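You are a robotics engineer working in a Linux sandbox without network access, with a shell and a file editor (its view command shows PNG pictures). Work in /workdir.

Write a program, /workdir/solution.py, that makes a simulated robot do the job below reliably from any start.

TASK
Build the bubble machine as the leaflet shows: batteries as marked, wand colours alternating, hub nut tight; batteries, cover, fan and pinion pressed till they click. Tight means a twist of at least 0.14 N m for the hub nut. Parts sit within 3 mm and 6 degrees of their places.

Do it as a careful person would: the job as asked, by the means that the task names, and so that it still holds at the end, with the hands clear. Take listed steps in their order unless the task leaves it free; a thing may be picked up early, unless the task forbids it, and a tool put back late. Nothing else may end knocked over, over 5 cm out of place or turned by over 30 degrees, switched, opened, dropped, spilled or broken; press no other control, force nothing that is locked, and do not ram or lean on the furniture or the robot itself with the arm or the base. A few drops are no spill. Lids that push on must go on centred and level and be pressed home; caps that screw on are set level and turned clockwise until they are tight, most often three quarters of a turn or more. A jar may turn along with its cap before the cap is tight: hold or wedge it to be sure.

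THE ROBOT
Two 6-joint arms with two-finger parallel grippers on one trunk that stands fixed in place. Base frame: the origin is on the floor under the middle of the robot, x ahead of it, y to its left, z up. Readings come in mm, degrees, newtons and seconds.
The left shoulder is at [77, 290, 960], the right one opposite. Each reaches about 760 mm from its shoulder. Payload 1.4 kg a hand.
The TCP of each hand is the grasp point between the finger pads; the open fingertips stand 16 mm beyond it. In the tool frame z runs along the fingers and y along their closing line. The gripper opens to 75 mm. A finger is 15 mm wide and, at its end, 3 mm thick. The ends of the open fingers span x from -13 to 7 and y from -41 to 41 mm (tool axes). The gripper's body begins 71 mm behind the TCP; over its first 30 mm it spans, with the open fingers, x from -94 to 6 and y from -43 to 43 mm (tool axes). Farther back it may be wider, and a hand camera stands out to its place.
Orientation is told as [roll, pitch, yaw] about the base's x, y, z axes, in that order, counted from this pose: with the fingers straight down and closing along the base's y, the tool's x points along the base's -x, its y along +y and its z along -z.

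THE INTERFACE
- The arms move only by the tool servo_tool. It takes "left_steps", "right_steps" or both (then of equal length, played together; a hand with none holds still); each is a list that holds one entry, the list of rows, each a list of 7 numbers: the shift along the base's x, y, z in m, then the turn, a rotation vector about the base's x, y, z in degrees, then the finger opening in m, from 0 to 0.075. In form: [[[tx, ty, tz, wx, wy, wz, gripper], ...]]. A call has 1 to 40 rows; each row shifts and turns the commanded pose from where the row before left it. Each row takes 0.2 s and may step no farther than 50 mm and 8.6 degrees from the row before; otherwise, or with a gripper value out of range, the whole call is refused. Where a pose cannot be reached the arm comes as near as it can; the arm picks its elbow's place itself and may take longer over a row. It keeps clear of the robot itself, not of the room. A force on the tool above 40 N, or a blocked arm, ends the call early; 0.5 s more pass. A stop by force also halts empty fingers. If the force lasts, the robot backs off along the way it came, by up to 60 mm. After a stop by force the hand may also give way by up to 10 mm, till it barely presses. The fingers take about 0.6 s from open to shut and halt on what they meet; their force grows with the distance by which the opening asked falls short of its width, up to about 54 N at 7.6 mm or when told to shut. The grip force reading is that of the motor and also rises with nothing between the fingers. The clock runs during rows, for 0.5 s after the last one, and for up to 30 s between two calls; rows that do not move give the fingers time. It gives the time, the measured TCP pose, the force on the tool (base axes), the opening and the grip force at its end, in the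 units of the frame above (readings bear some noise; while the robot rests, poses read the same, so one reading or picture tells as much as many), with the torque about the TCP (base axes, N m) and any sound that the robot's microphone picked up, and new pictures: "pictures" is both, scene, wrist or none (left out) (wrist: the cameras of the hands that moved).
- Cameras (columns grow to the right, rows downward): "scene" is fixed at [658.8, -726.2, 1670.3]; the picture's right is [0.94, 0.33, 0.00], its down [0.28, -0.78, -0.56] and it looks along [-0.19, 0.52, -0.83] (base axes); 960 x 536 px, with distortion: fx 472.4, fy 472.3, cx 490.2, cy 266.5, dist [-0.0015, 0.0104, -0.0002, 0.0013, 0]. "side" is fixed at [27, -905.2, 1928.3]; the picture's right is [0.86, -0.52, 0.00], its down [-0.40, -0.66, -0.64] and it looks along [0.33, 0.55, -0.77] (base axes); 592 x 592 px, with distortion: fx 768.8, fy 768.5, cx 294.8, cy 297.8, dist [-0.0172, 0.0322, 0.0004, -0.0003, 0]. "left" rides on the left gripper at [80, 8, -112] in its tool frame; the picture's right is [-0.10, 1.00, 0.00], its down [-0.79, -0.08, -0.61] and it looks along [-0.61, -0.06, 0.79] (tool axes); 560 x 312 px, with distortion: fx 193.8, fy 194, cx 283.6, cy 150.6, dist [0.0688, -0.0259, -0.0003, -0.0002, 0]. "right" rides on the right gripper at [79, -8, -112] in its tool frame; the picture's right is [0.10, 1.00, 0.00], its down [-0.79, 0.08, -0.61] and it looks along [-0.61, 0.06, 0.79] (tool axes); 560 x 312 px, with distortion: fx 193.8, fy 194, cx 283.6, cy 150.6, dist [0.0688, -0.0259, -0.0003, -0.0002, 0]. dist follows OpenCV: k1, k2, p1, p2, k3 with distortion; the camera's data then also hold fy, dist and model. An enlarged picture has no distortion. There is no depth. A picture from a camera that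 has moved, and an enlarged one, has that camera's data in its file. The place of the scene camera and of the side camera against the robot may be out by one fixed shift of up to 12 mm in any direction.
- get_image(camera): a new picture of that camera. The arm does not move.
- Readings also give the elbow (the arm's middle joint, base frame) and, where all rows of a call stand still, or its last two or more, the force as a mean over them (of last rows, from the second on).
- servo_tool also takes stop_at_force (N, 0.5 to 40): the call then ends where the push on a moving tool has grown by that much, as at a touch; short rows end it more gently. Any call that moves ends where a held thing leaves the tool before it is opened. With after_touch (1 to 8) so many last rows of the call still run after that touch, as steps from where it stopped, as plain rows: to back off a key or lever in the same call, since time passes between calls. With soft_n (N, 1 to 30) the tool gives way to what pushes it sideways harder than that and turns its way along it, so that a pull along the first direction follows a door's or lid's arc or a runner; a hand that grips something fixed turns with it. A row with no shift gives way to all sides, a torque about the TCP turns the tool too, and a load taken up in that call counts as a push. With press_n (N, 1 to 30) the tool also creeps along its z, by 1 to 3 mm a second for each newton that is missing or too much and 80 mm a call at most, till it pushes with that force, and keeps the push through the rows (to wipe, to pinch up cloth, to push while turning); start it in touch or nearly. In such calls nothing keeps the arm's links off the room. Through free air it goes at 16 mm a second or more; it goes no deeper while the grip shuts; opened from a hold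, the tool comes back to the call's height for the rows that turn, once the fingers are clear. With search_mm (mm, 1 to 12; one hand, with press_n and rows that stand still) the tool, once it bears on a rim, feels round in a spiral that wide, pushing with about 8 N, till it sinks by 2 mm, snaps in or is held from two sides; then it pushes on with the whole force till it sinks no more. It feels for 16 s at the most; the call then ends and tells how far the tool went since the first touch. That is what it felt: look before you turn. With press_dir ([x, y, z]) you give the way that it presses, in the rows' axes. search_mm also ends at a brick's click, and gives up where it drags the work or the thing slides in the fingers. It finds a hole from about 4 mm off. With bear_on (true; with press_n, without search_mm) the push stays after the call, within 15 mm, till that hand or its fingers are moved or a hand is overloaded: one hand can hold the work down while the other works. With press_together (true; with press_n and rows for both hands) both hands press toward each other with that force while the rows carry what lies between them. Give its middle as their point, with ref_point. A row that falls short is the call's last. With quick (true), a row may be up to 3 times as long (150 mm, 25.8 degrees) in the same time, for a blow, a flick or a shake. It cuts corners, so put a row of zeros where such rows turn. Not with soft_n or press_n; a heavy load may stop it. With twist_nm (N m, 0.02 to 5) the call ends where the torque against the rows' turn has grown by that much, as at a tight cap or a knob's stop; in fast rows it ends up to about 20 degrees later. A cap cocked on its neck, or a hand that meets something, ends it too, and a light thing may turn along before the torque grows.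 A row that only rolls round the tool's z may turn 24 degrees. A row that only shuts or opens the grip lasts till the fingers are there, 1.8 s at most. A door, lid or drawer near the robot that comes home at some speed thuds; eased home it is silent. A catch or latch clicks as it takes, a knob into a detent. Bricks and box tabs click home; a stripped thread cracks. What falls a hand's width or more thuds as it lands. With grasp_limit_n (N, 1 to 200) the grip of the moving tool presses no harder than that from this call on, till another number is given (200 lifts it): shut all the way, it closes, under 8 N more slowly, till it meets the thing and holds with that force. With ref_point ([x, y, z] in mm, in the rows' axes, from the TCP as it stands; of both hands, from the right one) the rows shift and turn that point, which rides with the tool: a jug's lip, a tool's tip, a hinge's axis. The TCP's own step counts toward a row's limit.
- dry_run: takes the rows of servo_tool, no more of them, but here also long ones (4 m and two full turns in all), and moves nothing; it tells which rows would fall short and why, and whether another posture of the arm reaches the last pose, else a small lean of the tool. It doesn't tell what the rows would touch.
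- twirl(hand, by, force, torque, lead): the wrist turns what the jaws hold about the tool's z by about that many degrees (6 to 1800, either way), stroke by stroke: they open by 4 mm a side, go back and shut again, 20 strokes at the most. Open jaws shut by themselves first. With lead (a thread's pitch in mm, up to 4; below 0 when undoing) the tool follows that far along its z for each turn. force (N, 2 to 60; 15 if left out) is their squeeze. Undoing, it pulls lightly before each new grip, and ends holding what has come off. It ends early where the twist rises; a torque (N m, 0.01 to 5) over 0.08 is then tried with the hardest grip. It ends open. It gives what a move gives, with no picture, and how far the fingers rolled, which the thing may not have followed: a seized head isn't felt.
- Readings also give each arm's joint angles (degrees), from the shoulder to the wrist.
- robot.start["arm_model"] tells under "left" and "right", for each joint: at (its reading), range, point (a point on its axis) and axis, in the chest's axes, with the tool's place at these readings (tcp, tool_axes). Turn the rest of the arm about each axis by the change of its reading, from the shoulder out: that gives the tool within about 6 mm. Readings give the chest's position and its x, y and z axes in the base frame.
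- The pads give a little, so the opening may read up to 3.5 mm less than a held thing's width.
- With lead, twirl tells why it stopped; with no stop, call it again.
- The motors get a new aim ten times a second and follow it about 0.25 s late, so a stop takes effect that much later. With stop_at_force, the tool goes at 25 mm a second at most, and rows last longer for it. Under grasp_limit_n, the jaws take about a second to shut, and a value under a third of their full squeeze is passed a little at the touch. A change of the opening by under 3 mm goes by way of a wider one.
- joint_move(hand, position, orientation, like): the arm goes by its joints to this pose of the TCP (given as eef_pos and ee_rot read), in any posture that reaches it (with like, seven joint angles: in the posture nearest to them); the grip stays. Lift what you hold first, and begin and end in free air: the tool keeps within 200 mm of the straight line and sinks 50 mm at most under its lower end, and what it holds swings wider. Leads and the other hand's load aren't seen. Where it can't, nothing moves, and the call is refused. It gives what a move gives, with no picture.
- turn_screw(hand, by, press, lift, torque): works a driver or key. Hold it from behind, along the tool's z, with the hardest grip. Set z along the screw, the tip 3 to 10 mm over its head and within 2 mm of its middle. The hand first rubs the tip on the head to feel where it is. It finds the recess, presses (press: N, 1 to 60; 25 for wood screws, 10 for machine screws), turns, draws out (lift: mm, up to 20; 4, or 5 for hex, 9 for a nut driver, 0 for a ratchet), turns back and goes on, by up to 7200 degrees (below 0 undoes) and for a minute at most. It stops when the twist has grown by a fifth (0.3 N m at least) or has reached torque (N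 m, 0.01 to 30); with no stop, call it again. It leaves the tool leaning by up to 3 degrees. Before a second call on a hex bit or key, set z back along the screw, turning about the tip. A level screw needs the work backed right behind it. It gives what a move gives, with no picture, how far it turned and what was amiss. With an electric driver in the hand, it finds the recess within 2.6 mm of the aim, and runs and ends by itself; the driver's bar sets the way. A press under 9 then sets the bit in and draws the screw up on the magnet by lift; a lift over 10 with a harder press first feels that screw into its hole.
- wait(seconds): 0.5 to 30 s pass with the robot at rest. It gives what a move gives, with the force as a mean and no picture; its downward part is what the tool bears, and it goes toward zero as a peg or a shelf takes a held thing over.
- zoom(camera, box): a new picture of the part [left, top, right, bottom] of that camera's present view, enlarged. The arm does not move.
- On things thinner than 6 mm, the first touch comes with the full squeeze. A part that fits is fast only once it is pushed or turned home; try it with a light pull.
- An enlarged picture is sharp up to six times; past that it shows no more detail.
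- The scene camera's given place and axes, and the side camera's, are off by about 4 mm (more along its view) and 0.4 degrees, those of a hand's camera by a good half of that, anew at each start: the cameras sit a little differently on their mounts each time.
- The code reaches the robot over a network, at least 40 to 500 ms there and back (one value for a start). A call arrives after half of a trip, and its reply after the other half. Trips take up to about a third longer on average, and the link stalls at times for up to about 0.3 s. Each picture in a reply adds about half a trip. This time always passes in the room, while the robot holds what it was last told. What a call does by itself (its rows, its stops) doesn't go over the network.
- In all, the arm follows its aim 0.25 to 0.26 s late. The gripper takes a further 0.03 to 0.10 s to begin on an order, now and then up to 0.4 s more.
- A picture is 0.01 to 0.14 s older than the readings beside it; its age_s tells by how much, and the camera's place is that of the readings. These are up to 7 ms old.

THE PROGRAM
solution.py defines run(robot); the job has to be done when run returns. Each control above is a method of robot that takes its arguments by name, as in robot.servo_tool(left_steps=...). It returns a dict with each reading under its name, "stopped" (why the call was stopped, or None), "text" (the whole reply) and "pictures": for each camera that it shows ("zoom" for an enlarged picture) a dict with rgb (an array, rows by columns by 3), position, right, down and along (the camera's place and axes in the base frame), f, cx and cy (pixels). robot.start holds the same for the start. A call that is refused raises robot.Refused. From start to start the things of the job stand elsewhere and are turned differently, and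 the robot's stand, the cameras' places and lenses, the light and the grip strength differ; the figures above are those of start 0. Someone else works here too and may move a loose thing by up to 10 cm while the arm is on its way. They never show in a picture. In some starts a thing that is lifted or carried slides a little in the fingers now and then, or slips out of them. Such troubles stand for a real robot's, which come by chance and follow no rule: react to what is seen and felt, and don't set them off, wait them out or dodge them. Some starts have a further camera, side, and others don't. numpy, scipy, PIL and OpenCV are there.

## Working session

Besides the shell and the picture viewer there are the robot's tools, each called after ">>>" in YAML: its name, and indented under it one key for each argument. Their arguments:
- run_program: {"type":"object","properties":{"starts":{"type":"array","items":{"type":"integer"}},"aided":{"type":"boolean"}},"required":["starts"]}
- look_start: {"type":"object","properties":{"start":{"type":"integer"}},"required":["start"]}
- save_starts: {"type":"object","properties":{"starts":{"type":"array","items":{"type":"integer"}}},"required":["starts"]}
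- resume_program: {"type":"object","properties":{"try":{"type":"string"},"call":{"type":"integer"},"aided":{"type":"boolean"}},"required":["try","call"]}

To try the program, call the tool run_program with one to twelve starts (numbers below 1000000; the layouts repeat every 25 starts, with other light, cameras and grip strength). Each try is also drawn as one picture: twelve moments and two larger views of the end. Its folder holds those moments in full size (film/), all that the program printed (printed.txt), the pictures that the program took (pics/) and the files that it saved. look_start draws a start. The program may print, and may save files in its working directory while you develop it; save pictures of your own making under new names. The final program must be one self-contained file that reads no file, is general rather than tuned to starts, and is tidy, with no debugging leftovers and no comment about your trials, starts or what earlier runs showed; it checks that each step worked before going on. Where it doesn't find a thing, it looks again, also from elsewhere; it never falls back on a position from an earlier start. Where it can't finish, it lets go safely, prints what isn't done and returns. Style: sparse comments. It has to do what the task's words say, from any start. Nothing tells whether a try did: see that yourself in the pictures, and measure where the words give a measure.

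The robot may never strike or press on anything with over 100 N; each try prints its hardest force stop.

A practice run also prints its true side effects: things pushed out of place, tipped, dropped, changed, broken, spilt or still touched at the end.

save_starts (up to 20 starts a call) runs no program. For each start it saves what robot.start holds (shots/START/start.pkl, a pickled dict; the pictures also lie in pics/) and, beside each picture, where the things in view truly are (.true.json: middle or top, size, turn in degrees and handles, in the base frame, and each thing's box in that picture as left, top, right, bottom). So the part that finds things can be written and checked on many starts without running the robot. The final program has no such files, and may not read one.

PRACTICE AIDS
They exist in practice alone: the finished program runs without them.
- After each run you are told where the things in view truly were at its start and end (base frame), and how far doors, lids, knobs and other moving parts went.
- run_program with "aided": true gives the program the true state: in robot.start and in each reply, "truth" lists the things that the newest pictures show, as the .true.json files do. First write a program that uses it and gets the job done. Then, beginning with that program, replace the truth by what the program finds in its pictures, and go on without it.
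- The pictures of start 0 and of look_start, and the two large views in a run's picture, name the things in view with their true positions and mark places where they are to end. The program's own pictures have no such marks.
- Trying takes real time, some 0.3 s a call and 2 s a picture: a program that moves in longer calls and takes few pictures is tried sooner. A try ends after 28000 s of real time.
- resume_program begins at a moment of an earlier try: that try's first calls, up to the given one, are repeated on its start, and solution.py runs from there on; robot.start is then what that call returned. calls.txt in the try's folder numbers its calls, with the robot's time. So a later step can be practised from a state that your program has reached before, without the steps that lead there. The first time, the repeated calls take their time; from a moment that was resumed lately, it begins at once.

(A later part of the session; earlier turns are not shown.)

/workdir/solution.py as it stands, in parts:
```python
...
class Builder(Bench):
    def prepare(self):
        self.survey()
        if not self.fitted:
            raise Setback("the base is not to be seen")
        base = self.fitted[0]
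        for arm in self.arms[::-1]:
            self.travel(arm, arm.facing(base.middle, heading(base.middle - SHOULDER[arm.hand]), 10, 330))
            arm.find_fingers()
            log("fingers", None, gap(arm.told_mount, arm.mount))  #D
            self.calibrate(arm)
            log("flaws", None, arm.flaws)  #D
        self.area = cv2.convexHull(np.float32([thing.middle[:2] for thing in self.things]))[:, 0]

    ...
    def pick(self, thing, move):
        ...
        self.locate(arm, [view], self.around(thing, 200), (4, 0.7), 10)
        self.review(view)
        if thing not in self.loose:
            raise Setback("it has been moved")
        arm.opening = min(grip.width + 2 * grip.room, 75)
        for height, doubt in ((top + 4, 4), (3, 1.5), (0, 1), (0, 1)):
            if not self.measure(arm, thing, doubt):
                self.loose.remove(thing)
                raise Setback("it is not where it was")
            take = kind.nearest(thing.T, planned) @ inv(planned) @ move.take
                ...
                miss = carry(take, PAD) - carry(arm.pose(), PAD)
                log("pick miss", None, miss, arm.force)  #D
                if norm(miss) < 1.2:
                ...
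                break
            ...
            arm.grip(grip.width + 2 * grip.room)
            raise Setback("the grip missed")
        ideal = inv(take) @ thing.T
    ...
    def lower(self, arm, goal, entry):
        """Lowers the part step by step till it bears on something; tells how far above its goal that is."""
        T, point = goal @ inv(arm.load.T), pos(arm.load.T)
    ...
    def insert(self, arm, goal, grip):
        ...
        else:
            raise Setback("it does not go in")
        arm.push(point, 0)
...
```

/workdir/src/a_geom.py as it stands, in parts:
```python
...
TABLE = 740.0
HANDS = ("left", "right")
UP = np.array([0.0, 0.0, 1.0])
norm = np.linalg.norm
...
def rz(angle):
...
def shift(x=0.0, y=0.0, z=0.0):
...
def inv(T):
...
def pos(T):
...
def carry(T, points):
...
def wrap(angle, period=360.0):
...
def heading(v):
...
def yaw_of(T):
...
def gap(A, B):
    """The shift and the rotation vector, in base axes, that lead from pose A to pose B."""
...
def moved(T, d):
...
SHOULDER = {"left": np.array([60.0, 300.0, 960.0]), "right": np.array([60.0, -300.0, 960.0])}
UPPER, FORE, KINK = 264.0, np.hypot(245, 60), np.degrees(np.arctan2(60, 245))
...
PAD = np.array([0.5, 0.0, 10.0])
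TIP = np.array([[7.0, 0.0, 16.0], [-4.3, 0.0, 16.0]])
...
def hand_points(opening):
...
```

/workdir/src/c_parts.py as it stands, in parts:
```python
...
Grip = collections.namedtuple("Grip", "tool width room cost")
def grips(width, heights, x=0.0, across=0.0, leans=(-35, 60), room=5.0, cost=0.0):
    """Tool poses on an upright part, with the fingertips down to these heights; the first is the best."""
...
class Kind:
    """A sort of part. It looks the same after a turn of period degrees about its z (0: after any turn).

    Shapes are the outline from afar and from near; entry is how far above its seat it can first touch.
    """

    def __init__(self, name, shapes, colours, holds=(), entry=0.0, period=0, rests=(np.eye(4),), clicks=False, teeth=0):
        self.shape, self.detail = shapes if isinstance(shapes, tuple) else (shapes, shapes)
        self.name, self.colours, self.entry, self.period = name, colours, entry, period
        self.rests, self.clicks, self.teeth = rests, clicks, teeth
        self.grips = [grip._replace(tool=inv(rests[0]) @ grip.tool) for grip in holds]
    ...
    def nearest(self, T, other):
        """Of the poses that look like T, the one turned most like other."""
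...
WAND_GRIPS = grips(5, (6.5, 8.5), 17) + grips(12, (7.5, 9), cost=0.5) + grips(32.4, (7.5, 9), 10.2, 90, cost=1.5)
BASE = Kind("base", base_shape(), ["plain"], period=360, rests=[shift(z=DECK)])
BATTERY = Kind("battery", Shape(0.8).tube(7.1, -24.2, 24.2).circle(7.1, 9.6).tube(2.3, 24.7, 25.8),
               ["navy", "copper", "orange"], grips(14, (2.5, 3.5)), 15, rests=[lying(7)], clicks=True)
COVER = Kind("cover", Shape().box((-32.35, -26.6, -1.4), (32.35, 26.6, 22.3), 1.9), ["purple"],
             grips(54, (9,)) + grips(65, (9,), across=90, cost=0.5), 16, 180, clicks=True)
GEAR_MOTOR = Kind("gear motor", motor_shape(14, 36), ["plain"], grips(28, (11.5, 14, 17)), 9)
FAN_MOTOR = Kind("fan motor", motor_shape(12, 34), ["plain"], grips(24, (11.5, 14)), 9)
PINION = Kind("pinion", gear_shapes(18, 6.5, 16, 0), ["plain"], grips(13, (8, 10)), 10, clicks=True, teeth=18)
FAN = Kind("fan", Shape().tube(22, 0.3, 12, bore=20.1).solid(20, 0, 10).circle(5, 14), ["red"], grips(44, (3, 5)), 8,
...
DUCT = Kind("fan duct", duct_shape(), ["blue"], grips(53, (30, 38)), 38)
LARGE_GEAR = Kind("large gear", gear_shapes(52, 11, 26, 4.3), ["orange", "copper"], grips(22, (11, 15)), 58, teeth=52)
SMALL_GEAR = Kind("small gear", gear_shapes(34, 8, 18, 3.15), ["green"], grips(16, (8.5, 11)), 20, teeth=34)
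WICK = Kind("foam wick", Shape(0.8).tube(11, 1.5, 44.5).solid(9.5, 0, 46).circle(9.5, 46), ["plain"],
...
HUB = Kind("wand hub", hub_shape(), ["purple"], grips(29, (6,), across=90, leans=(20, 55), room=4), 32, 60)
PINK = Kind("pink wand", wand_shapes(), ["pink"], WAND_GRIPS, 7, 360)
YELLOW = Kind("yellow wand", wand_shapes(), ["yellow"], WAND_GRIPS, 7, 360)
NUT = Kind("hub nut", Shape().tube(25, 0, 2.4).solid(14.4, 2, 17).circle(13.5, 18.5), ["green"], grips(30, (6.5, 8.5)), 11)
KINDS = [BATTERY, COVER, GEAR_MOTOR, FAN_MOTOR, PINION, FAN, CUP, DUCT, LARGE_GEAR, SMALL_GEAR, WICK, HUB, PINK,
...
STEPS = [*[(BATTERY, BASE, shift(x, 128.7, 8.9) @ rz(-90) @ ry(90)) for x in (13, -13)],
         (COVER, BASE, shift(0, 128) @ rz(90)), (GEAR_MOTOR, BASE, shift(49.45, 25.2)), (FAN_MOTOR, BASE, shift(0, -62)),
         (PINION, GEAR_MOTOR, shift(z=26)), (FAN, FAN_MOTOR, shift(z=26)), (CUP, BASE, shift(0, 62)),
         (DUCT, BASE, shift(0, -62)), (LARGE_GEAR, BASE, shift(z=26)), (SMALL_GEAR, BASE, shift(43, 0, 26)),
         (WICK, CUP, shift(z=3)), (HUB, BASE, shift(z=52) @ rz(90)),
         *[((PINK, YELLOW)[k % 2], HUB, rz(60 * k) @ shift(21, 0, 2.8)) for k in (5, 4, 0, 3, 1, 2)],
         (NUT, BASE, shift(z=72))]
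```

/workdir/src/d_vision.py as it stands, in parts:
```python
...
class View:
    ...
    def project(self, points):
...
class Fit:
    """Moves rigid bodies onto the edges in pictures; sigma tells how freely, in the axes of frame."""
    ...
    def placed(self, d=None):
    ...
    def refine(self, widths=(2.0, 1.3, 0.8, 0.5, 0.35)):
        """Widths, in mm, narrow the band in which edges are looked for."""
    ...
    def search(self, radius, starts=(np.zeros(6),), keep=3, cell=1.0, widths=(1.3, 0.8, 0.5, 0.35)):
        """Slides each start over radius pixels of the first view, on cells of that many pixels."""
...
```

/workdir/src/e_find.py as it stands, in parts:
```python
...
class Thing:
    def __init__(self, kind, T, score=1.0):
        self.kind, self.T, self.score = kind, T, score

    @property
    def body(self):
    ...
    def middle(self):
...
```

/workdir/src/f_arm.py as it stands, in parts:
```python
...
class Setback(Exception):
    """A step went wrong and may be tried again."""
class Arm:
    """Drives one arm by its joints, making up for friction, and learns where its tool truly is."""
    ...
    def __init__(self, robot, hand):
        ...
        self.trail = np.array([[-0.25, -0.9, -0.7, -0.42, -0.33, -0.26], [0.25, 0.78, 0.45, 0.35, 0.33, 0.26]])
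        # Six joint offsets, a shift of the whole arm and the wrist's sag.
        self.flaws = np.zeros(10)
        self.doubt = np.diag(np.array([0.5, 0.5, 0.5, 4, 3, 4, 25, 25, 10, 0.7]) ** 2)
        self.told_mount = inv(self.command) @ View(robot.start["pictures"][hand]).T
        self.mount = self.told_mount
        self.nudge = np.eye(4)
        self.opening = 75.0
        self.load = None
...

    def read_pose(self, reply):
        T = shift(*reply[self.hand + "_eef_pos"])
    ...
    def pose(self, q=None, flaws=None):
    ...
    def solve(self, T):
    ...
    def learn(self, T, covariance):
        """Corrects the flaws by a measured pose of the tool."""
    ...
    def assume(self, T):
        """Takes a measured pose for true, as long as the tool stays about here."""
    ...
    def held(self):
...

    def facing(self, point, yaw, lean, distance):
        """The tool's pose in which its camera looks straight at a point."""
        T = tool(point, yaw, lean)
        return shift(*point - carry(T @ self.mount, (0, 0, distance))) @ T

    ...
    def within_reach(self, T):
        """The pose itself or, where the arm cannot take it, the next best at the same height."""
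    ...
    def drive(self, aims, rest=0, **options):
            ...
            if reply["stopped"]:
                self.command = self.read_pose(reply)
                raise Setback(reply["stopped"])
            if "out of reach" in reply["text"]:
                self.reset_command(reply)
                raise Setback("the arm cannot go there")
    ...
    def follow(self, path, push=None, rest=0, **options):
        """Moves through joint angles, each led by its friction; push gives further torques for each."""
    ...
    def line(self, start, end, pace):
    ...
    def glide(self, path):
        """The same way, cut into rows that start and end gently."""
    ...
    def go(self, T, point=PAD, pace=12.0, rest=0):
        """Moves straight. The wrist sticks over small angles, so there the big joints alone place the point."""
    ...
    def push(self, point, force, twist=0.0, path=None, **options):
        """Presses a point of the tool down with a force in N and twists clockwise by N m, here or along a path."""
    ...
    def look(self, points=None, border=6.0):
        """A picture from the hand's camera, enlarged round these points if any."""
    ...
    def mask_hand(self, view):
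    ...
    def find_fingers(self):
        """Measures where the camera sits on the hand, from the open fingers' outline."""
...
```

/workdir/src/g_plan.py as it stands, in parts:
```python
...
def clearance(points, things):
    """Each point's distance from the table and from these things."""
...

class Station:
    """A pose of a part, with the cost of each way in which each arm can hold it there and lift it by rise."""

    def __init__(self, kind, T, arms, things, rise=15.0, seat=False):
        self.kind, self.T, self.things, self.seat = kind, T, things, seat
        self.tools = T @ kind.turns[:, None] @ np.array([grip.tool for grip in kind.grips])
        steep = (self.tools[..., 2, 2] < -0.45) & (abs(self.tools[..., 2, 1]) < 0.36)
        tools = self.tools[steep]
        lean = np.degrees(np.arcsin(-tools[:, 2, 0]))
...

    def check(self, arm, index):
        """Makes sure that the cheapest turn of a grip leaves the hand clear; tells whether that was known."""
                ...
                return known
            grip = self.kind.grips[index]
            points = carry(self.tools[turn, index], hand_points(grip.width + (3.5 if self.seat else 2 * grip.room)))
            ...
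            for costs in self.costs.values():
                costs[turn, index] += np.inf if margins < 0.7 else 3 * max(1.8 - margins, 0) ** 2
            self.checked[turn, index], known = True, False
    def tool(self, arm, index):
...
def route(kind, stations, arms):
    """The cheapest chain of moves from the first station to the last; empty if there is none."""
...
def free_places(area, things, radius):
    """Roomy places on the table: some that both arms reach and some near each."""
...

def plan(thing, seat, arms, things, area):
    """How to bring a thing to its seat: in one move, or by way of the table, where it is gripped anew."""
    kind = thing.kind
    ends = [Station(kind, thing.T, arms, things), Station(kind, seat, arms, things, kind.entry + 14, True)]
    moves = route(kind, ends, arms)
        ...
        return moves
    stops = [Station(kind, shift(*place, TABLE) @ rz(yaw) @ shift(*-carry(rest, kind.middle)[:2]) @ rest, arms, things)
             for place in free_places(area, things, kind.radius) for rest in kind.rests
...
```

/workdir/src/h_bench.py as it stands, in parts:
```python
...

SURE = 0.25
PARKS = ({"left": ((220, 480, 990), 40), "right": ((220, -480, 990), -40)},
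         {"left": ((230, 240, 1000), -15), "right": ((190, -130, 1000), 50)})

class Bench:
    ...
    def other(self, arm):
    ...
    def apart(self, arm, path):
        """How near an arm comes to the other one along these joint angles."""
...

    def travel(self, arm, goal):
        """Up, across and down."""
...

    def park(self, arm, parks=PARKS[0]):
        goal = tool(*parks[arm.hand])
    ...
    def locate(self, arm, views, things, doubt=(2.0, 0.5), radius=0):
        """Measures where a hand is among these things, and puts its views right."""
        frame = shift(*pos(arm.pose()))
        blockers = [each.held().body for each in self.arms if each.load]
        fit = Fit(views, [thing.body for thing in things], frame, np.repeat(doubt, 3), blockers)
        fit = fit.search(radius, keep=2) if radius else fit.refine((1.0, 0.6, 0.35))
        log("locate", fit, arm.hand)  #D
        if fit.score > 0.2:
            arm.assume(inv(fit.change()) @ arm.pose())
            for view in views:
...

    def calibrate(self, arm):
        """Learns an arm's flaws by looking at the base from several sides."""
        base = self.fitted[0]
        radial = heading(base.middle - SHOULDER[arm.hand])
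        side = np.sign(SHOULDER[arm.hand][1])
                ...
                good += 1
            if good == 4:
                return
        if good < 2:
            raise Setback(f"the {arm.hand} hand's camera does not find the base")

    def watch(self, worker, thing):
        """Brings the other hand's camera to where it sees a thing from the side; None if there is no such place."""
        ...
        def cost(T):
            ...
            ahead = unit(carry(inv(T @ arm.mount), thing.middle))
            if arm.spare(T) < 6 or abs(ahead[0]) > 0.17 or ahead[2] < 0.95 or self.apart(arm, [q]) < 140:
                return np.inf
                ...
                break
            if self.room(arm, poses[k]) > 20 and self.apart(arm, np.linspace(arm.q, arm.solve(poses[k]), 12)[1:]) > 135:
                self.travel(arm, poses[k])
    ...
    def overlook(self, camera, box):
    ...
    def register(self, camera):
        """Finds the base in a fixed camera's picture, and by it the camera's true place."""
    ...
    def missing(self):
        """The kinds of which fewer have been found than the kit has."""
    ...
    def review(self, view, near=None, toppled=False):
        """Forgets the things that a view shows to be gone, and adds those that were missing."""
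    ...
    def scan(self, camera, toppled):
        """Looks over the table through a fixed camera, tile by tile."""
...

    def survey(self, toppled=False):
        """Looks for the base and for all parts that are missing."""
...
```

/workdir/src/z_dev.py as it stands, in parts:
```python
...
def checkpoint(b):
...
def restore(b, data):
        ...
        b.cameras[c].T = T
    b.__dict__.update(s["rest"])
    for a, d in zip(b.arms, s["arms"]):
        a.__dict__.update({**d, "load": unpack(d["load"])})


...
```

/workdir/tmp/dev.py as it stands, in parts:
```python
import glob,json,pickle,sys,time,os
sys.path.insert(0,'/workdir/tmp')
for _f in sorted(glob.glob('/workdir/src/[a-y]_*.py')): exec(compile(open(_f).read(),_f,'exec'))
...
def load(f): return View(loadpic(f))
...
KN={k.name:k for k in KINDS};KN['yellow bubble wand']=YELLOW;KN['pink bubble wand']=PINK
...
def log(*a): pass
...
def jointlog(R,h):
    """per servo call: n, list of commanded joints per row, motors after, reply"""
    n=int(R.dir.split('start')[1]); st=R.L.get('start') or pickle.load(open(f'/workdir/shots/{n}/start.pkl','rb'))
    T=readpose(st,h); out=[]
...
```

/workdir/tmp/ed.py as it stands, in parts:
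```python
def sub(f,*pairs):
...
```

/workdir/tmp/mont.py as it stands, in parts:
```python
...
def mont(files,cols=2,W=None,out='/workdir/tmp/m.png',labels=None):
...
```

```bash
cd /workdir; cp -r src tmp/src_bak1; python - <<'E'
import sys; sys.path.insert(0,'tmp')
from ed import sub
sub('c_parts.py',
('''Shapes are the outline from afar and from near; entry is how far above its seat it can first touch.
''','''Shapes are the outline from afar and from near; entry is how far above its seat it can first touch;
    touches are points on its top by which a fingertip can drag it.
'''),
('''period=0, rests=(np.eye(4),), clicks=False, teeth=0):''','''period=0, rests=(np.eye(4),), clicks=False, teeth=0,
                 touches=()):'''),
('self.rests, self.clicks, self.teeth = rests, clicks, teeth','self.rests, self.clicks, self.teeth, self.touches = rests, clicks, teeth, touches'),
('16, 180, clicks=True)','16, 180, clicks=True,\n             touches=[(0, 0, 22), (20, 0, 22), (0, 15, 22), (20, 15, 22), (20, -15, 22)])'),
('grips(28, (11.5, 14, 17)), 9)','grips(28, (11.5, 14, 17)), 9, touches=[(9, 0, 24)])'),
('grips(24, (11.5, 14)), 9)','grips(24, (11.5, 14, 17)), 9, touches=[(8, 0, 24)])'),
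('10, clicks=True, teeth=18)','10, clicks=True, teeth=18,\n              touches=[(0, 0, 16)])'),
('           clicks=True)\nCUP','           clicks=True, touches=[(0, 0, 14), (17, 0, 12)])\nCUP'),
('58, teeth=52)','58, teeth=52,\n                  touches=[(18, 0, 6)])'),
('20, teeth=34)','20, teeth=34,\n                  touches=[(0, 0, 18)])'),
('32, 60)','32, 60,\n           touches=[(0, 0, 10), (0, 24, 10), (0, 30, 10)])'),
('["pink"], WAND_GRIPS, 7, 360)','["pink"], WAND_GRIPS, 7, 360, touches=WAND_TOUCHES)'),
('["yellow"], WAND_GRIPS, 7, 360)','["yellow"], WAND_GRIPS, 7, 360, touches=WAND_TOUCHES)'),
('BASE = Kind(','WAND_TOUCHES = [(0, 0, 16), (41, 0, 1)]\nBASE = Kind('),
('grips(30, (6.5, 8.5)), 11)','grips(30, (6.5, 8.5)), 3.5,\n           touches=[(0, 0, 18.5), (6, 0, 18.5)])'),
('(NUT, BASE, shift(z=72))]','(NUT, BASE, shift(z=79.3))]\nTHREAD_LENGTH, PITCH = 7.8, 1.25'))
sub('e_find.py',('''    def __init__(self, kind, T, score=1.0):
        self.kind, self.T, self.score = kind, T, score
''','''    def __init__(self, kind, T, score=1.0):
        self.kind, self.T, self.score = kind, T, score
        self.parent = None
'''))
sub('f_arm.py',
('''    def facing(self, point, yaw, lean, distance):
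        """The tool's pose in which its camera looks straight at a point."""
''','''    def facing(self, point, yaw, lean, distance, above=0.0):
        """The tool's pose in which its camera has a point in the middle of its picture, or by a share above."""
'''),('(0, 0, distance))) @ T','(0, -above * distance, distance))) @ T'))
sub('g_plan.py',
(('class Station','        steep ='),'''class Station:
    """A pose of a part, with the cost of each way in which each arm can hold it there and lift it clear."""

    def __init__(self, kind, T, arms, things, seat=False, holds=None):
        self.T, self.things, self.seat, self.grips = T, things, seat, holds or kind.grips
        self.tools = T @ kind.turns[:, None] @ np.array([grip.tool for grip in self.grips])
        rise = 15 + seat * kind.entry
'''),
('grip = self.kind.grips[index]','grip = self.grips[index]'),
('np.inf if margins < 0.7 else 3 * max(1.8 - margins, 0) ** 2','np.inf if margins < least else 2 * max(2.6 - margins, 0) ** 2'),
('def check(self, arm, index):','def check(self, arm, index, least=0.7):'),
('things, kind.entry + 14, True)]','things, True)]'),
(('    stops = [Station',None),'''    stops = [Station(kind, T, arms, things) for T in resting_poses(thing, things, area)]
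    return route(kind, [ends[0], *stops, ends[1]], arms)


def best_pose(arm, poses, things, seat=False):
    """Of these poses for the held part and their look-alikes, the one that suits the arm best."""
    grip = Grip(inv(arm.load.T), arm.width + 1, 2, 0)
    stations = [Station(arm.load.kind, T, [arm], things, seat, [grip]) for T in poses]
    for station in stations:
        station.check(arm, 0, 0.1)
    best = min(stations, key=lambda station: station.costs[arm].min(), default=None)
    if best is None or np.isinf(best.costs[arm].min()):
        raise Setback("it sits badly in the fingers")
    return best.tool(arm, 0) @ arm.load.T


def plan_drag(thing, arms, things):
    """An arm, the pose in which its shut fingers bear on a thing, and the shift that brings the thing nearer."""
    kind, shut = thing.kind, hand_points(0)
    spots = np.unique(np.vstack([carry(thing.T @ T, kind.touches) for T in kind.turns]).round(), axis=0) if kind.touches else []
    options = []
    for arm, point, lean, spin in itertools.product(arms, spots, range(20, 68, 3), (0, -65, 65)):
        T = tool(point, heading(point - SHOULDER[arm.hand]), lean) @ rz(spin) @ shift(*-TIP.mean(0))
        T = shift(z=point[2] - carry(T, shut[shut[:, 2] > 15])[:, 2].min()) @ T
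        spare = arm.spare(shift(z=10) @ T)
        if spare > 3:
            options.append((100 / spare + norm(point - thing.middle) / 12 + abs(spin) / 60, arm, T))
    for _, arm, T in sorted(options, key=lambda option: option[0]):
        points = carry(T, shut[shut[:, 2] < 0])
        if clearance(points, things).min() < 3 or clearance(points, [thing]).min() < 0:
            continue
        inward = heading(SHOULDER[arm.hand] - pos(T))
        points = np.vstack([points, carry(shift(z=12) @ thing.T, kind.points)])
        pulls = []
        for angle in range(-45, 46, 15):
            room = 12.0
            for length in range(10, 111, 10):
                pull = carry(rz(inward + angle), (length, 0, 0))
                room = min(room, clearance(points + pull, things).min())
                pulls.append((length * np.cos(np.radians(angle)) + 8 * room, pull))
        return arm, T, max(pulls, key=lambda pull: pull[0])[1]
    raise Setback("it is out of reach")
'''),
('def plan(thing,','''def resting_poses(thing, things, area):
    """Poses in which a thing could be set down on the table: the right way up, or as it lies."""
    kind = thing.kind
    return [shift(*place, TABLE) @ rz(yaw) @ shift(*-carry(rest, kind.middle)[:2]) @ rest
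            for place in free_places(area, things, kind.radius) for rest in kind.rests
            if rest is kind.rests[0] or rest[2, :3] @ thing.T[2, :3] > 0.9 for yaw in kind.yaws(rest, 30)]


def plan(thing,'''))
sub('h_bench.py',
(('    def travel(','    def park('),'''    def travel(self, arm, goal, land=True):
        """Up, across and, to land, down."""
        start = arm.pose()
        for height in np.arange(min(start[2, 3], goal[2, 3], 985), 1000, 15):
            over = [shift(z=max(height - T[2, 3], 0)) @ T for T in (start, arm.nudge @ goal)]
            ends = [arm.solve(arm.within_reach(T)) for T in over]
            across = list(np.linspace(*ends, int(abs(ends[1] - ends[0]).max() / 2.5) + 2))
            if all(self.room(arm, arm.pose(q)) > 16 for q in across):
                break
        across = [arm.solve(arm.within_reach(arm.pose(q))) for q in across]
        legs = [[arm.q] + arm.line(start, over[0], 8), across, across[-1:] + arm.line(over[1], arm.nudge @ goal, 8)]
        if self.apart(arm, sum(legs, [])) < min(ELBOW_ROOM, self.apart(arm, [arm.q]) - 3):
            self.park(self.other(arm))
        path = [q for leg in legs[:2 + land] if abs(leg[-1] - leg[0]).max() > 0.05 for q in arm.glide(leg)]
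        if norm(pos(goal) - pos(start)) > 100:
            arm.nudge = np.eye(4)
        arm.follow(path, rest=1)

'''),
('SURE = 0.25\n','SURE = 0.25\nELBOW_ROOM = 170.0\n'),
('self.apart(arm, [q]) < 140','self.apart(arm, [q]) < ELBOW_ROOM + 10'),
('[1:]) > 135:','[1:]) > ELBOW_ROOM:'),
('    def calibrate(','''    def displace(self, thing, change):
        """Moves a part of the machine with all that stands on it."""
        thing.T = change @ thing.T
        for each in self.fitted:
            if each.parent is thing:
                self.displace(each, change)

    def follow_base(self, view):
        """Looks whether the machine has been shifted and notes it. Tells by how much, or None if it is not seen."""
        base = self.fitted[0]
        scale = view.scale(base.middle)
        blockers = [arm.held().body for arm in self.arms if arm.load]
        for reach, yaws in ((12, [0]), (115, range(-42, 43, 6))):
            sigma = [reach, reach, view.doubt, view.doubt / 5, view.doubt / 5, reach / 4]
            fit = Fit([view], [thing.body for thing in self.fitted], shift(*base.middle), sigma, blockers)
            fit.search(reach * scale, [np.r_[np.zeros(5), yaw] for yaw in yaws], 2 + len(yaws) // 5, max(1.5 * scale, 1),
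                       (3, 2, 1.3, 0.8, 0.5))
            log("base", fit)  #D
            if fit.score > 0.33 and fit.count > 120:
                distance = norm(fit.d[[0, 1, 5]] * (1, 1, 3))
                if distance > 6:
                    log("BASE MOVED", None, fit.d)  #D
                    self.displace(base, fit.change(fit.d * (1, 1, 0, 0, 0, 1)))
                return distance
        return None

    def calibrate('''),
('''        base = self.fitted[0]
        radial = heading''','''        arm.forget()
        base = self.fitted[0]
        radial = heading'''),
(('    def survey(',None),'''    def peek(self, point):
        """Looks at a place from near by."""
        arm = min(self.arms, key=lambda arm: norm(point - SHOULDER[arm.hand]))
        way = point - SHOULDER[arm.hand]
        arm.opening = 75.0
        self.travel(arm, arm.facing(point, heading(way), np.interp(norm(way[:2]), (380, 680), (0, 32)), 250, 0.25))
        view = arm.look()
        self.locate(arm, [view], [each for each in self.things if norm(each.middle - point) < 250], (4, 0.7), 8)
        self.review(arm.look(point[None], 70), toppled=True)
        self.review(view, toppled=True)
        return arm

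    def check_base(self):
        """By how much the fixed cameras show the machine to have been shifted."""
        for camera in sorted(self.registered):
            box = self.cameras[camera].box(carry(self.fitted[0].T, BASE.points), 80)
            distance = self.follow_base(self.overlook(camera, box))
            if distance is not None:
                return distance
        return None

    def survey(self, toppled=False):
        """Looks for the base and for all parts that are missing, with the arms out of the way."""
        for parks in PARKS:
            for arm in self.arms:
                self.park(arm, parks)
            for camera in self.cameras:
                if camera not in self.registered and (not self.fitted or self.check_base() is not None):
                    self.register(camera)
            seen = self.fitted and self.check_base() is not None
            for camera in sorted(self.registered):
                self.scan(camera, toppled)
            if seen and not self.missing():
                return

    def seek(self, kind, hint=None):
        """Looks for a part: where it was last, then from above, then all over the table from near by."""
        def lacking():
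            return kind in self.missing()

        if hint is not None and lacking():
            self.peek(np.r_[hint[:2], TABLE + 10])
        if lacking():
            self.survey(True)
        places = [*carry(self.fitted[0].T, [(-90, 30, 0), (0, -130, 0), (100, 30, 0), (0, 190, 0)]),
                  *itertools.product((350, 580), (-560, -320, 240, 480), [TABLE])]
        for place in places:
            if lacking():
                self.peek(np.array(place, float))
'''),
('''        frame = shift(*pos(arm.pose()))
        blockers = [each''','''        frame = shift(*pos(arm.pose()))
        things = things or self.fitted
        blockers = [each'''),
('if fit.score > 0.2:\n            arm.assume','if fit.score > 0.25:\n            arm.assume'))
sub('f_arm.py',
(('        # Six joint offsets','        self.told_mount'),''),
('        self.nudge = np.eye(4)\n        self.opening = 75.0','        self.forget()\n        self.opening = 75.0'),
('    def read_pose(','''    def forget(self):
        """The flaws are six joint offsets, a shift of the whole arm and the wrist's sag."""
        self.flaws, self.nudge = np.zeros(10), np.eye(4)
        self.doubt = np.diag(np.array([0.5, 0.5, 0.5, 4, 3, 4, 25, 25, 10, 0.7]) ** 2)

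    def read_pose('''))
E
cat > src/i_build.py <<'E'


# ---------------------------------------------------------------- building

class Builder(Bench):
    def prepare(self):
        self.survey()
        if not self.fitted:
            raise Setback("the base is not to be seen")
        base = self.fitted[0]
        for arm in self.arms[::-1]:
            for _ in range(3):
                self.travel(arm, arm.facing(base.middle, heading(base.middle - SHOULDER[arm.hand]), 10, 330))
                known = arm.find_fingers() and self.calibrate(arm)
                log("flaws", None, known, arm.flaws, gap(arm.told_mount, arm.mount))  #D
                self.park(arm)
                if (self.check_base() or 0) < 6 and known:
                    break
            else:
                raise Setback(f"the {arm.hand} hand's camera does not find the base")
        self.area = cv2.convexHull(np.float32([thing.middle[:2] for thing in self.things]))[:, 0]

    def around(self, thing, distance):
        return [each for each in self.things if norm(each.middle - thing.middle) < distance + each.kind.radius]

    def besides(self, thing):
        return [each for each in self.things if each is not thing]

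    def measure(self, arm, thing, doubt):
        """Corrects a loose thing's pose by a close look."""
        kind = thing.kind
        view = arm.look(carry(thing.T, kind.points), 3 + 2 * doubt)
        others = [each.body for each in self.around(thing, 130) if each is not thing]
        frame = shift(*thing.middle)
        spin = 4 * (len(kind.yaws(thing.T, 30)) > 1)
        fit = Fit([view], [thing.body], frame, [doubt, doubt, min(doubt, 2.5), 0.4, 0.4, spin], others)
        scale = view.scale(thing.middle)
        fit.search(2 * doubt * scale, keep=2, cell=max(scale / 2, 1))
        if kind.teeth:
            fit = Fit([view], [(kind.detail, fit.placed()[0][1])], fit.placed()[0][1], [1, 1, 1, 0.4, 0.4, 20], others)
            fit.search(scale, [np.r_[np.zeros(5), k * 90 / kind.teeth] for k in range(-2, 2)], 3, widths=(0.5, 0.3, 0.2))
        elif kind.detail is not kind.shape:
            fit.bodies = [(kind.detail, thing.T)]
            fit.refine((0.5, 0.3))
        log("measure", fit, kind.name)  #D
        if fit.score < 0.3:
            self.loose.remove(thing)
            raise Setback("it is not where it was")
        seen = fit.placed()[0][1]
        change = gap(thing.T @ shift(*kind.middle), seen @ shift(*kind.middle))
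        thing.T = moved(thing.T @ shift(*kind.middle), change * (1, 1, 0, 0, 0, 1)) @ shift(*-kind.middle)
        arm.assume(thing.T @ inv(seen) @ arm.pose())

    def pick(self, thing, move):
        """Grips a thing; gives the pose that it is to be brought to."""
        arm, kind, grip = move.arm, thing.kind, move.grip
        planned, before = thing.T, self.around(thing, 90)
        top = carry(thing.T, kind.points)[:, 2].max() - carry(move.take, TIP)[:, 2].min()
        arm.opening = 75.0
        self.travel(arm, shift(z=top + 22) @ move.take, land=False)
        view = arm.look()
        self.locate(arm, [view], self.around(thing, 200), (4, 0.7), 10)
        self.review(view)
        if set(self.around(thing, 90)) != set(before):
            raise Setback("something has been moved")
        arm.opening = min(grip.width + 2 * grip.room, 75)
        for height, doubt in ((top + 6, 4), (3, 2), (0, 1), (0, 1)):
            self.measure(arm, thing, doubt)
            take = kind.nearest(thing.T, planned) @ inv(planned) @ move.take
            for k in range(1 if height else 6):
                miss = carry(take, PAD) - carry(arm.pose(), PAD)
                log("pick miss", None, miss, arm.force)  #D
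                if norm(miss) < 1.2 + 0.15 * k:
                    break
                arm.go(shift(z=height) @ take, pace=9, rest=1)
            if height == k == 0:
                break
        if norm(carry(take, PAD) - carry(arm.pose(), PAD)) > 4:
            raise Setback("the hand does not get to it")
        hold = inv(arm.pose()) @ thing.T
        arm.grip(0, grasp_limit_n=30)
        log("gripped", None, arm.width, grip.width, arm.force)  #D
        self.loose.remove(thing)
        if abs(arm.width - grip.width + 1) > 2.5:
            raise Setback("the grip missed")
        ideal = inv(take) @ thing.T
        off = gap(shift(*PAD), hold @ inv(ideal) @ shift(*PAD))
        arm.load = Thing(kind, moved(shift(*PAD), off * (1, 0, 1, 0, 1, 0)) @ shift(*-PAD) @ ideal)
        return move.give @ ideal

    def drag(self, thing):
        """Pulls a thing that no grip reaches nearer with a fingertip."""
        arm, T, pull = plan_drag(thing, self.arms, self.besides(thing))
        log("DRAG", None, thing.kind.name, arm.solve(T), pull, carry(inv(thing.T) @ T, TIP.mean(0)))  #D
        hold, tip = inv(thing.T) @ T, TIP.mean(0)
        arm.opening = 75.0
        self.travel(arm, tool(thing.middle + 60 * UP, heading(thing.middle - SHOULDER[arm.hand]), 45))
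        self.measure(arm, thing, 5)
        T = thing.T @ hold
        arm.opening = 0.0
        self.travel(arm, shift(z=14) @ T)
        arm.go(shift(z=-2) @ T, tip, 4)
        arm.push(tip, 5)
        log("touch", None, gap(T, arm.pose()), arm.force)  #D
        self.loose.remove(thing)
        arm.push(tip, 5, path=arm.line(arm.pose(), shift(*pull) @ arm.pose(), 4))
        log("pulled", None, gap(T, arm.pose()), arm.force)  #D
        arm.go(shift(z=20) @ arm.pose(), pace=5)

    def gauge_load(self, arm, views, doubt):
        """Measures the part's place in the hand, where it may have slid."""
        frame = arm.pose() @ shift(*PAD)
        fit = Fit(views, [(arm.load.kind.detail, arm.held().T)], frame, [doubt, 0.3, doubt, 0.7, 2 * doubt, 0.7],
                  [thing.body for thing in self.fitted])
        fit.refine((1.0, 0.6, 0.35, 0.25))
        if fit.score < 0.75 * arm.load.score:
            slid = Fit(views, fit.bodies, frame, [7, 0.3, 7, 0.7, 10, 0.7], fit.blockers)
            starts = [np.r_[depth * arm.mount[:3, 2] * (1, 0, 1), 0, tilt, 0] for depth in (-6, 0, 6) for tilt in range(-21, 22, 7)]
            scale = views[0].scale(pos(frame))
            slid.search(10 * scale, starts, 4, max(scale / 2, 1), (3, 2, 1.3, 0.8, 0.5, 0.35, 0.25))
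            log("slid?", slid)  #D
            fit = slid if slid.score > 1.15 * fit.score else fit
        log("in hand", fit, arm.load.kind.name)  #D
        arm.load.T, arm.load.score = inv(arm.pose()) @ fit.placed()[0][1], fit.score

    def sight(self, arm, points, watcher, doubt):
        """Close views of these points, with the hands' places measured over the machine."""
        views = [arm.look(points, 12)]
        if doubt > 1:
            views.append(arm.look())
        fit = self.locate(arm, views[::-1], self.fitted, (doubt, doubt / 4), 8 * (doubt > 1))
        if doubt > 1:
            if fit.score < 0.25:
                raise Setback("the machine is not where it was")
            T = arm.pose()
            arm.learn(T, 4 * inv(fit.information))
            arm.assume(T)
        views = views[:1]
        if watcher:
            view = watcher.look(points, 25)
            arm.mask_hand(view)
            if self.locate(watcher, [view], self.fitted, (doubt, doubt / 8), 14 * (doubt > 1)).score > 0.3:
                views.append(view)
        return views

    def aim(self, arm, parent, place, watcher, doubt):
        """Measures the held part and what it goes on; gives its seat."""
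        points = np.vstack([carry(T, arm.load.kind.points) for T in (arm.held().T, parent.T @ place)])
        views = self.sight(arm, points, watcher, doubt)
        self.gauge_load(arm, views, doubt)
        if parent.parent:
            fit = Fit(views, [parent.body], parent.T, [0.4, 0.4, 0, 0, 0, doubt * bool(parent.kind.period)],
                      [each.body for each in self.besides(parent) + [arm.held()]]).refine((1.0, 0.6, 0.35, 0.25))
            log("parent", fit)  #D
            self.displace(parent, fit.change())
        return parent.T @ place

    def lower(self, arm, goal, entry):
        """Lowers the part step by step till it bears on something; tells how far above its goal that is."""
        T, point = goal @ inv(arm.load.T), pos(arm.load.T)
        height = aim = arm.held().T[2, 3] - goal[2, 3]
        while aim > -4 and height - aim < 5:
            aim = max(aim - (3.5 if height > entry - 2 else 9), -4)
            arm.go(shift(z=aim) @ T, point, 4)
            height = arm.held().T[2, 3] - goal[2, 3]
            log("lower", None, float(aim), gap(goal, arm.held().T), arm.force)  #D
        return height

    def press(self, arm, goal):
        """Presses the part home; tells whether it went."""
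        kind = arm.load.kind
        for force in (5, 10, 15, 20, 25) if kind.clicks else (5, 9):
            arm.push(pos(arm.load.T), force)
            height = arm.held().T[2, 3] - goal[2, 3]
            log("press", None, force, gap(goal, arm.held().T), arm.force, arm.moment)  #D
            if "snap" in arm.heard if kind.clicks else height < 1.2:
                return True
            if height > kind.entry - 2:
                break
        return False

    def insert(self, arm, parent, place):
        """Brings the held part to its place on the parent, and keeps hold of it."""
        kind = arm.load.kind
        self.travel(arm, shift(z=kind.entry + 20) @ parent.T @ place @ inv(arm.load.T), land=False)
        if self.follow_base(arm.look()) is None:
            raise Setback("the machine is not where it was")
        self.gauge_load(arm, [arm.look(carry(arm.held().T, kind.points), 12)], 2)
        place = inv(parent.T) @ best_pose(arm, [parent.T @ place], self.things, True)
        self.travel(arm, shift(z=kind.entry + 10) @ parent.T @ place @ inv(arm.load.T))
        watcher = self.watch(arm, arm.held())
        arm.heard = ""
        for attempt in range(10):
            if attempt % 2 == 0:
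                goal = self.aim(arm, parent, place, watcher, 1 if attempt else 3)
            log("aim", None, gap(goal, arm.held().T), arm.force)  #D
            dither = shift(*carry(rz(137 * attempt), (0.8 * (attempt > 3), 0, 0)))
            arm.go(shift(z=kind.entry + 5) @ dither @ goal @ inv(arm.load.T), pos(arm.load.T), 4, 1)
            if attempt == 0:
                goal = self.aim(arm, parent, place, None, 0.7)
            self.lower(arm, dither @ goal, kind.entry)
            if self.press(arm, goal):
                arm.push(pos(arm.load.T), 1)
                goal = self.aim(arm, parent, place, watcher, 1)
                log("seated", None, gap(goal, arm.held().T), arm.force)  #D
                if kind.clicks or arm.held().T[2, 3] - goal[2, 3] < 2:
                    return goal, watcher
            log("PECK", None, kind.name)  #D
            arm.go(shift(z=kind.entry + 8) @ goal @ inv(arm.load.T), pos(arm.load.T), 4, 1)
        raise Setback("it does not go in")

    def release(self, arm):
        thing, arm.load = arm.held(), None
        arm.grip(arm.width + 5)
        top = carry(thing.T, thing.kind.points)[:, 2].max() - carry(arm.pose(), TIP)[:, 2].min()
        arm.go(shift(z=top + 8) @ arm.pose(), pace=6)
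        return thing

    def confirm(self, arm, watcher, thing, goal):
        """Measures a part that has been let go; tells whether it sits in its place."""
        kind = thing.kind
        views = self.sight(arm, carry(thing.T, kind.points), watcher, 1)
        fit = Fit(views, [(kind.detail, thing.T)], thing.T, [2, 2, 2, 3, 3, 3], [each.body for each in self.fitted])
        thing.T = fit.refine((1.5, 1.0, 0.6, 0.35, 0.25)).placed()[0][1]
        goal = kind.nearest(goal, thing.T)
        off = gap(goal, thing.T)
        log("RESULT", fit, kind.name, off)  #D
        if fit.score < 0.25 or norm(off[:3]) > 2.6 or norm(off[3:]) > 5:
            return False
        thing.T = moved(goal, off * (0.6, 0.6, 0, 0, 0, 1))
        return True

    def put_down(self, arm, poses):
        kind = arm.load.kind
        goal = best_pose(arm, poses, self.things)
        self.travel(arm, shift(z=25) @ goal @ inv(arm.load.T), land=False)
        view = arm.look()
        self.locate(arm, [view], self.around(arm.held(), 200), (4, 0.7), 10)
        self.gauge_load(arm, [arm.look(carry(arm.held().T, kind.points), 12)], 2)
        arm.go(shift(z=10) @ goal @ inv(arm.load.T))
        self.lower(arm, goal, 0)
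        thing = self.release(arm)
        thing.T = shift(*(pos(thing.T) - pos(goal))[:2]) @ goal
        self.loose.append(thing)

    def stroke(self, arm, seat, hold):
        """The headings, clockwise, through which an arm can turn the nut in this hold."""
        lean = heading((seat @ hold)[:3, 1]) - 90
        yaws = heading(pos(seat) - SHOULDER[arm.hand]) - lean + np.arange(80, -81, -4)
        tools = seat @ rz(yaws) @ hold
        good = (arm.spare(tools) > 6) & (arm.solve(tools)[:, 2] > KINK + 22)
        runs = np.split(np.arange(len(yaws)), np.flatnonzero(np.diff(good)) + 1)
        return yaws[max(runs, key=lambda run: good[run].sum())] if good.any() else yaws[:0]

    def tighten(self, arm, end):
        """Turns the gripped nut clockwise toward the pose end; tells whether it became tight."""
        point, hold = pos(arm.load.T), inv(arm.load.T)
        for _ in range(12):
            left = wrap(yaw_of(arm.held().T) - yaw_of(end) - 90) + 90
            if left > 4:
                try:
                    path = [arm.solve(end @ rz(yaw) @ hold) for yaw in np.linspace(left, 0, int(left / 4) + 2)[1:]]
                    arm.push(point, 6, path=path, twist_nm=0.15)
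                except Setback as why:
                    if "torque" not in str(why):
                        raise
                left = wrap(yaw_of(arm.held().T) - yaw_of(end) - 90) + 90
            twists = [0.0]
            for step in range(1, 14):
                arm.push(point, 9, path=[arm.solve(end @ rz(left - 1 - step) @ hold)])
                twists.append(arm.moment[2] - np.cross(arm.pose()[:3, :3] @ point / 1000, arm.force)[2])
                log("creep", None, float(left), step, twists[-1], arm.width)  #D
                if min(twists[-2:]) > TIGHT + 0.09:
                    return True
                if step > 1 and max(twists[-2:]) < 0.1:
                    break
            if left < 15:
                break
        return False

    def screw(self, arm, seat):
        """Runs the gripped nut down its thread, stroke by stroke, till it is tight."""
        base = self.fitted[0]
        place = inv(base.T) @ seat
        self.park(self.other(arm))
        best = max(NUT.grips, key=lambda grip: len(self.stroke(arm, seat, grip.tool)) - 9 * grip.cost - 6 * abs(grip.tool[2, 0] + 0.3))
        for _ in range(45):
            height = min(arm.held().T[2, 3] - seat[2, 3], 0)
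            yaws = self.stroke(arm, seat, inv(arm.load.T))
            log("STROKE", None, float(height), len(yaws), arm.width)  #D
            tight = len(yaws) and self.tighten(arm, seat @ shift(z=height) @ rz(yaws[-1]))
            arm.push(pos(arm.load.T), 1)
            seat = self.aim(arm, base, place, None, 1)
            if tight:
                return seat @ shift(z=-THREAD_LENGTH)
            nut = seat @ shift(z=np.clip(arm.held().T[2, 3] - seat[2, 3], -THREAD_LENGTH, 0))
            take = nut @ rz(self.stroke(arm, seat, best.tool)[0]) @ best.tool
            back = wrap(heading(take[:3, 1]) - heading(arm.pose()[:3, 1]) - 90) + 90
            arm.load = None
            arm.grip(best.width + 12)
            arm.follow([arm.solve(nut @ shift(z=2) @ rz(-yaw) @ inv(nut) @ take) for yaw in np.linspace(back, 0, 24)], rest=1)
            self.sight(arm, carry(nut, NUT.points), None, 2)
            for k in range(5):
                arm.go(take, rest=1)
                if norm(carry(take, PAD) - carry(arm.pose(), PAD)) < 1 + 0.2 * k:
                    break
            arm.grip(0, grasp_limit_n=40)
            arm.load = Thing(NUT, inv(arm.pose()) @ nut, 0.5)
            seat = self.aim(arm, base, place, None, 1)
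        raise Setback("the nut does not get tight")

    def recover(self):
        """Sets down what a hand still holds and takes the hands clear."""
        for arm in self.arms:
            if arm.load and arm.width > 1.5:
                try:
                    self.put_down(arm, resting_poses(arm.held(), self.things, self.area))
                except Setback as why:
                    log("SETBACK again", None, why)  #D
            arm.load = None
            if arm.opening == 0:
                arm.grip(arm.width + 8)

    def fit_part(self, kind, parent_kind, place):
        parent = next(thing for thing in self.fitted if thing.kind is parent_kind)
        hint, trouble = None, None
        for _ in range(12):
            try:
                self.seek(kind, hint)
                things = [each for each in self.loose if each.kind is kind]
                if not things:
                    return "it is not to be found"
                plans = [(plan(each, parent.T @ place, self.arms, self.besides(each), self.area), each) for each in things]
                moves, thing = min(plans, key=lambda each: each[0][-1].cost if each[0] else np.inf)
                log("PLAN", None, kind.name, [(m.arm.hand, m.grip.width, round(m.cost, 1), m.arm.solve(m.take).round(), m.arm.solve(m.give).round()) for m in moves])  #D
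                hint = thing.middle
                if not moves:
                    self.drag(thing)
                    continue
                arm, goal = moves[0].arm, self.pick(thing, moves[0])
                if len(moves) > 1:
                    self.put_down(arm, [goal])
                    continue
                goal, watcher = self.insert(arm, parent, inv(parent.T) @ kind.nearest(parent.T @ place, goal))
                if kind is NUT:
                    goal = self.screw(arm, goal)
                    watcher = self.watch(arm, arm.held())
                thing, hint = self.release(arm), pos(goal)
                if self.confirm(arm, watcher, thing, goal):
                    thing.parent = parent
                    self.fitted.append(thing)
                    return None
                self.loose.append(thing)
                raise Setback("it does not sit right")
            except Setback as why:
                log("SETBACK", None, why)  #D
                trouble = str(why)
                hint = next((arm.held().middle for arm in self.arms if arm.load), hint)
                self.recover()
                self.check_base()
        return trouble or "it could not be brought to its place"


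def run(robot):
    builder = Builder(robot)
    builder.prepare()
    for kind, parent, place in STEPS:
        checkpoint(builder)  #D
        trouble = builder.fit_part(kind, parent, place)
        if trouble:
            print(f"Not done from the {kind.name} on: {trouble}.")
            break
    for arm in builder.arms:
        builder.park(arm)
E
python - <<'E'
import sys; sys.path.insert(0,'/workdir/tmp')
from ed import sub
sub('c_parts.py',('THREAD_LENGTH, PITCH = 7.8, 1.25','THREAD_LENGTH = 7.8\nTIGHT = 0.14'))
sub('h_bench.py',(('            if good == 4:','    def watch('),'''            if good == 4:
                break
        return good > 2

'''))
sub('f_arm.py',('''                self.command = self.read_pose(reply)
                raise Setback(reply["stopped"])''','''                self.command = self.read_pose(reply)
                if "left the tool" in reply["text"]:
                    self.width = 0.0
                raise Setback(reply["stopped"])'''))
sub('z_dev.py',('''    b.__dict__.update(s["rest"])
''','''    b.__dict__.update(s["rest"])
    for t in b.fitted[1:]:
        t.parent = next(f for f in b.fitted if f.kind is next(s[1] for s in STEPS if s[0] is t.kind))
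'''))
E
cat > tmp/p1.py <<'E'
from dev import *
lay=pickle.load(open('/workdir/tmp/lay.pkl','rb'))
class R: pass
for n in map(int,sys.argv[1:]):
    r=R(); r.start=pickle.load(open(f'/workdir/shots/{n}/start.pkl','rb'))
    arms=[Arm(r,h) for h in HANDS]
    B,items=lay[n]; B=shift(z=1)@B
    base=Thing(BASE,B); loose=[Thing(KN[k],T) for k,T in items]
    area=cv2.convexHull(np.float32([t.middle[:2] for t in loose]))[:,0]
    done=[base]; out=[]; t0=time.time()
    for kind,par,seat in STEPS:
        seat=next(t.T for t in done if t.kind is par)@seat
        c=[t for t in loose if t.kind is kind]
        if c:
            m,t=min([(plan(t,seat,arms,done+[x for x in loose if x is not t],area),t) for t in c],key=lambda e:e[0][-1].cost if e[0] else np.inf)
            loose.remove(t)
            d=min(norm((t.middle-SHOULDER[h])[:2]) for h in HANDS)
            if not m:
                b=Station(kind,seat,arms,done+loose,True)
                try:
                    a,T,p=plan_drag(t,arms,done+loose); s=f'{a.solve(T).round()}{p[:2].round()}{carry(inv(t.T)@T,TIP.mean(0)).round()}'.replace('.','')
                except Setback: s='NODRAG'
                out.append(f'{kind.name}:NONE(d{d:.0f},give{bool(route(kind,[b,b],arms))} {s})')
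            elif len(m)>1 or m[-1].cost>15: out.append(f"{kind.name}:{''.join(x.arm.hand[0] for x in m)}{m[-1].cost:.0f}")
        done.append(Thing(kind,seat))
    b=Builder(r); print(n,pos(B)[:2].round(),f'{time.time()-t0:.0f}s',[max(len(b.stroke(a,seat,g.tool)) for g in NUT.grips) for a in arms],' '.join(' '.join(out).split()))
E
cd tmp; (python p1.py 0 1 2 3 4 5 6 7 8 9 > o1.txt 2>&1 & python p1.py 10 11 12 13 14 15 16 17 18 19 > o2.txt 2>&1; wait); cat o1.txt o2.txt
```

```text
0 [510. -79.] 4s [33, 41] pink wand:r21
1 [460. -81.] 4s [37, 41] 
2 [510. -80.] 4s [33, 41] yellow wand:rr18 yellow wand:NONE(d706,giveTrue [29 79 43 11 -3 62][ -37 -103][41 -0 4])
3 [459. -80.] 4s [37, 41] pink wand:r18
4 [ 460. -231.] 5s [21, 41] fan duct:lr12
5 [ 510. -179.] 6s [23, 41] fan:lr13 wand hub:NONE(d745,giveTrue [-13 80 54 -19 -4 63][-105 32][-21 -12 14])
6 [610. -79.] 9s [21, 31] gear motor:l29 fan motor:lr16 pinion:l21 fan:lr16 small gear:lr20 yellow wand:r17 pink wand:r19 pink wand:r17 yellow wand:r19 yellow wand:r17 hub nut:NONE(d719,giveTrue NODRAG)
7 [510. -79.] 3s [33, 41] pink wand:r17 hub nut:r22
8 [510. -81.] 8s [33, 41] fan motor:NONE(d697,giveTrue [ 19 70 69 -21 4 -63][-23 -19][ 4 -6 28]) wand hub:r17 yellow wand:r19
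9 [ 460. -130.] 4s [33, 41] wand hub:NONE(d691,giveTrue [-4 73 54 -3 -0 -0][-91 61][ 0 -0 15]) yellow wand:rl35
10 [ 460. -180.] 5s [27, 41] fan duct:lr13 pink wand:r20
11 [ 459. -131.] 4s [33, 41] 
12 [510. -79.] 4s [33, 41] fan duct:r17 yellow wand:NONE(d691,giveTrue [-12 75 49 7 0 0][-108 23][41 0 5])
13 [510. -81.] 4s [33, 41] wand hub:r15 yellow wand:NONE(d645,giveTrue [10 62 75 -7 0 0][-100 -47][41 0 5])
14 [ 459. -131.] 4s [33, 41] 
15 [509. -80.] 5s [33, 41] pink wand:r16 yellow wand:NONE(d644,giveTrue NODRAG)
16 [ 461. -179.] 5s [27, 41] fan:NONE(d705,giveTrue [ -5 75 60 -17 -4 63][-109 18][-0 -0 18]) yellow wand:rr23
17 [510. -80.] 3s [33, 41] yellow wand:NONE(d708,giveTrue [ 6 77 60 -19 -4 63][-110 -3][41 -0 5]) yellow wand:NONE(d671,giveTrue [-13 69 61 0 -0 -0][-80 75][41 -0 5])
18 [ 510. -130.] 4s [29, 41] wand hub:NONE(d730,giveTrue [ -9 83 48 -15 -4 63][-81 75][-0 0 14]) pink wand:r16
19 [ 510. -180.] 7s [23, 41] cover:NONE(d728,giveTrue [-12 80 50 -15 -4 63][-76 79][ 0 0 26]) fan motor:lr13 pinion:l16 fan duct:lr12
```

```bash
cd /workdir/tmp; cat > v2.py <<'E'
from dev import *
lay=pickle.load(open('/workdir/tmp/lay.pkl','rb'))
for n,k in ((6,'hub nut'),(15,'yellow wand'),(8,'fan motor'),(9,'wand hub')): print(n,[(pos(T)[:2].round(),yaw_of(T).round()) for kk,T in lay[n][1] if kk==k])
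ims=[]
for n in (6,15,8,9):
    v=load(glob.glob(f'/workdir/shots/{n}/pics/*side.png')[0])
    X,Y=np.meshgrid(np.arange(950,150,-1.5),np.arange(650,-750,-1.5),indexing='ij')
    u=v.project(np.dstack([X,Y,X*0+745])).astype(np.float32)
    ims.append(cv2.remap(v.rgb[:,:,::-1],u,None,cv2.INTER_CUBIC))
mont(ims,2,750)
E
python v2.py
```

```text
6 [(array([ 756., -120.]), np.float64(-0.0))]
15 [(array([626., -50.]), np.float64(33.0)), (array([ 500., -308.]), np.float64(169.0)), (array([ 405., -231.]), np.float64(15.0))]
8 [(array([697., -16.]), np.float64(-84.0))]
9 [(array([ 749., -347.]), np.float64(-68.0))]
```

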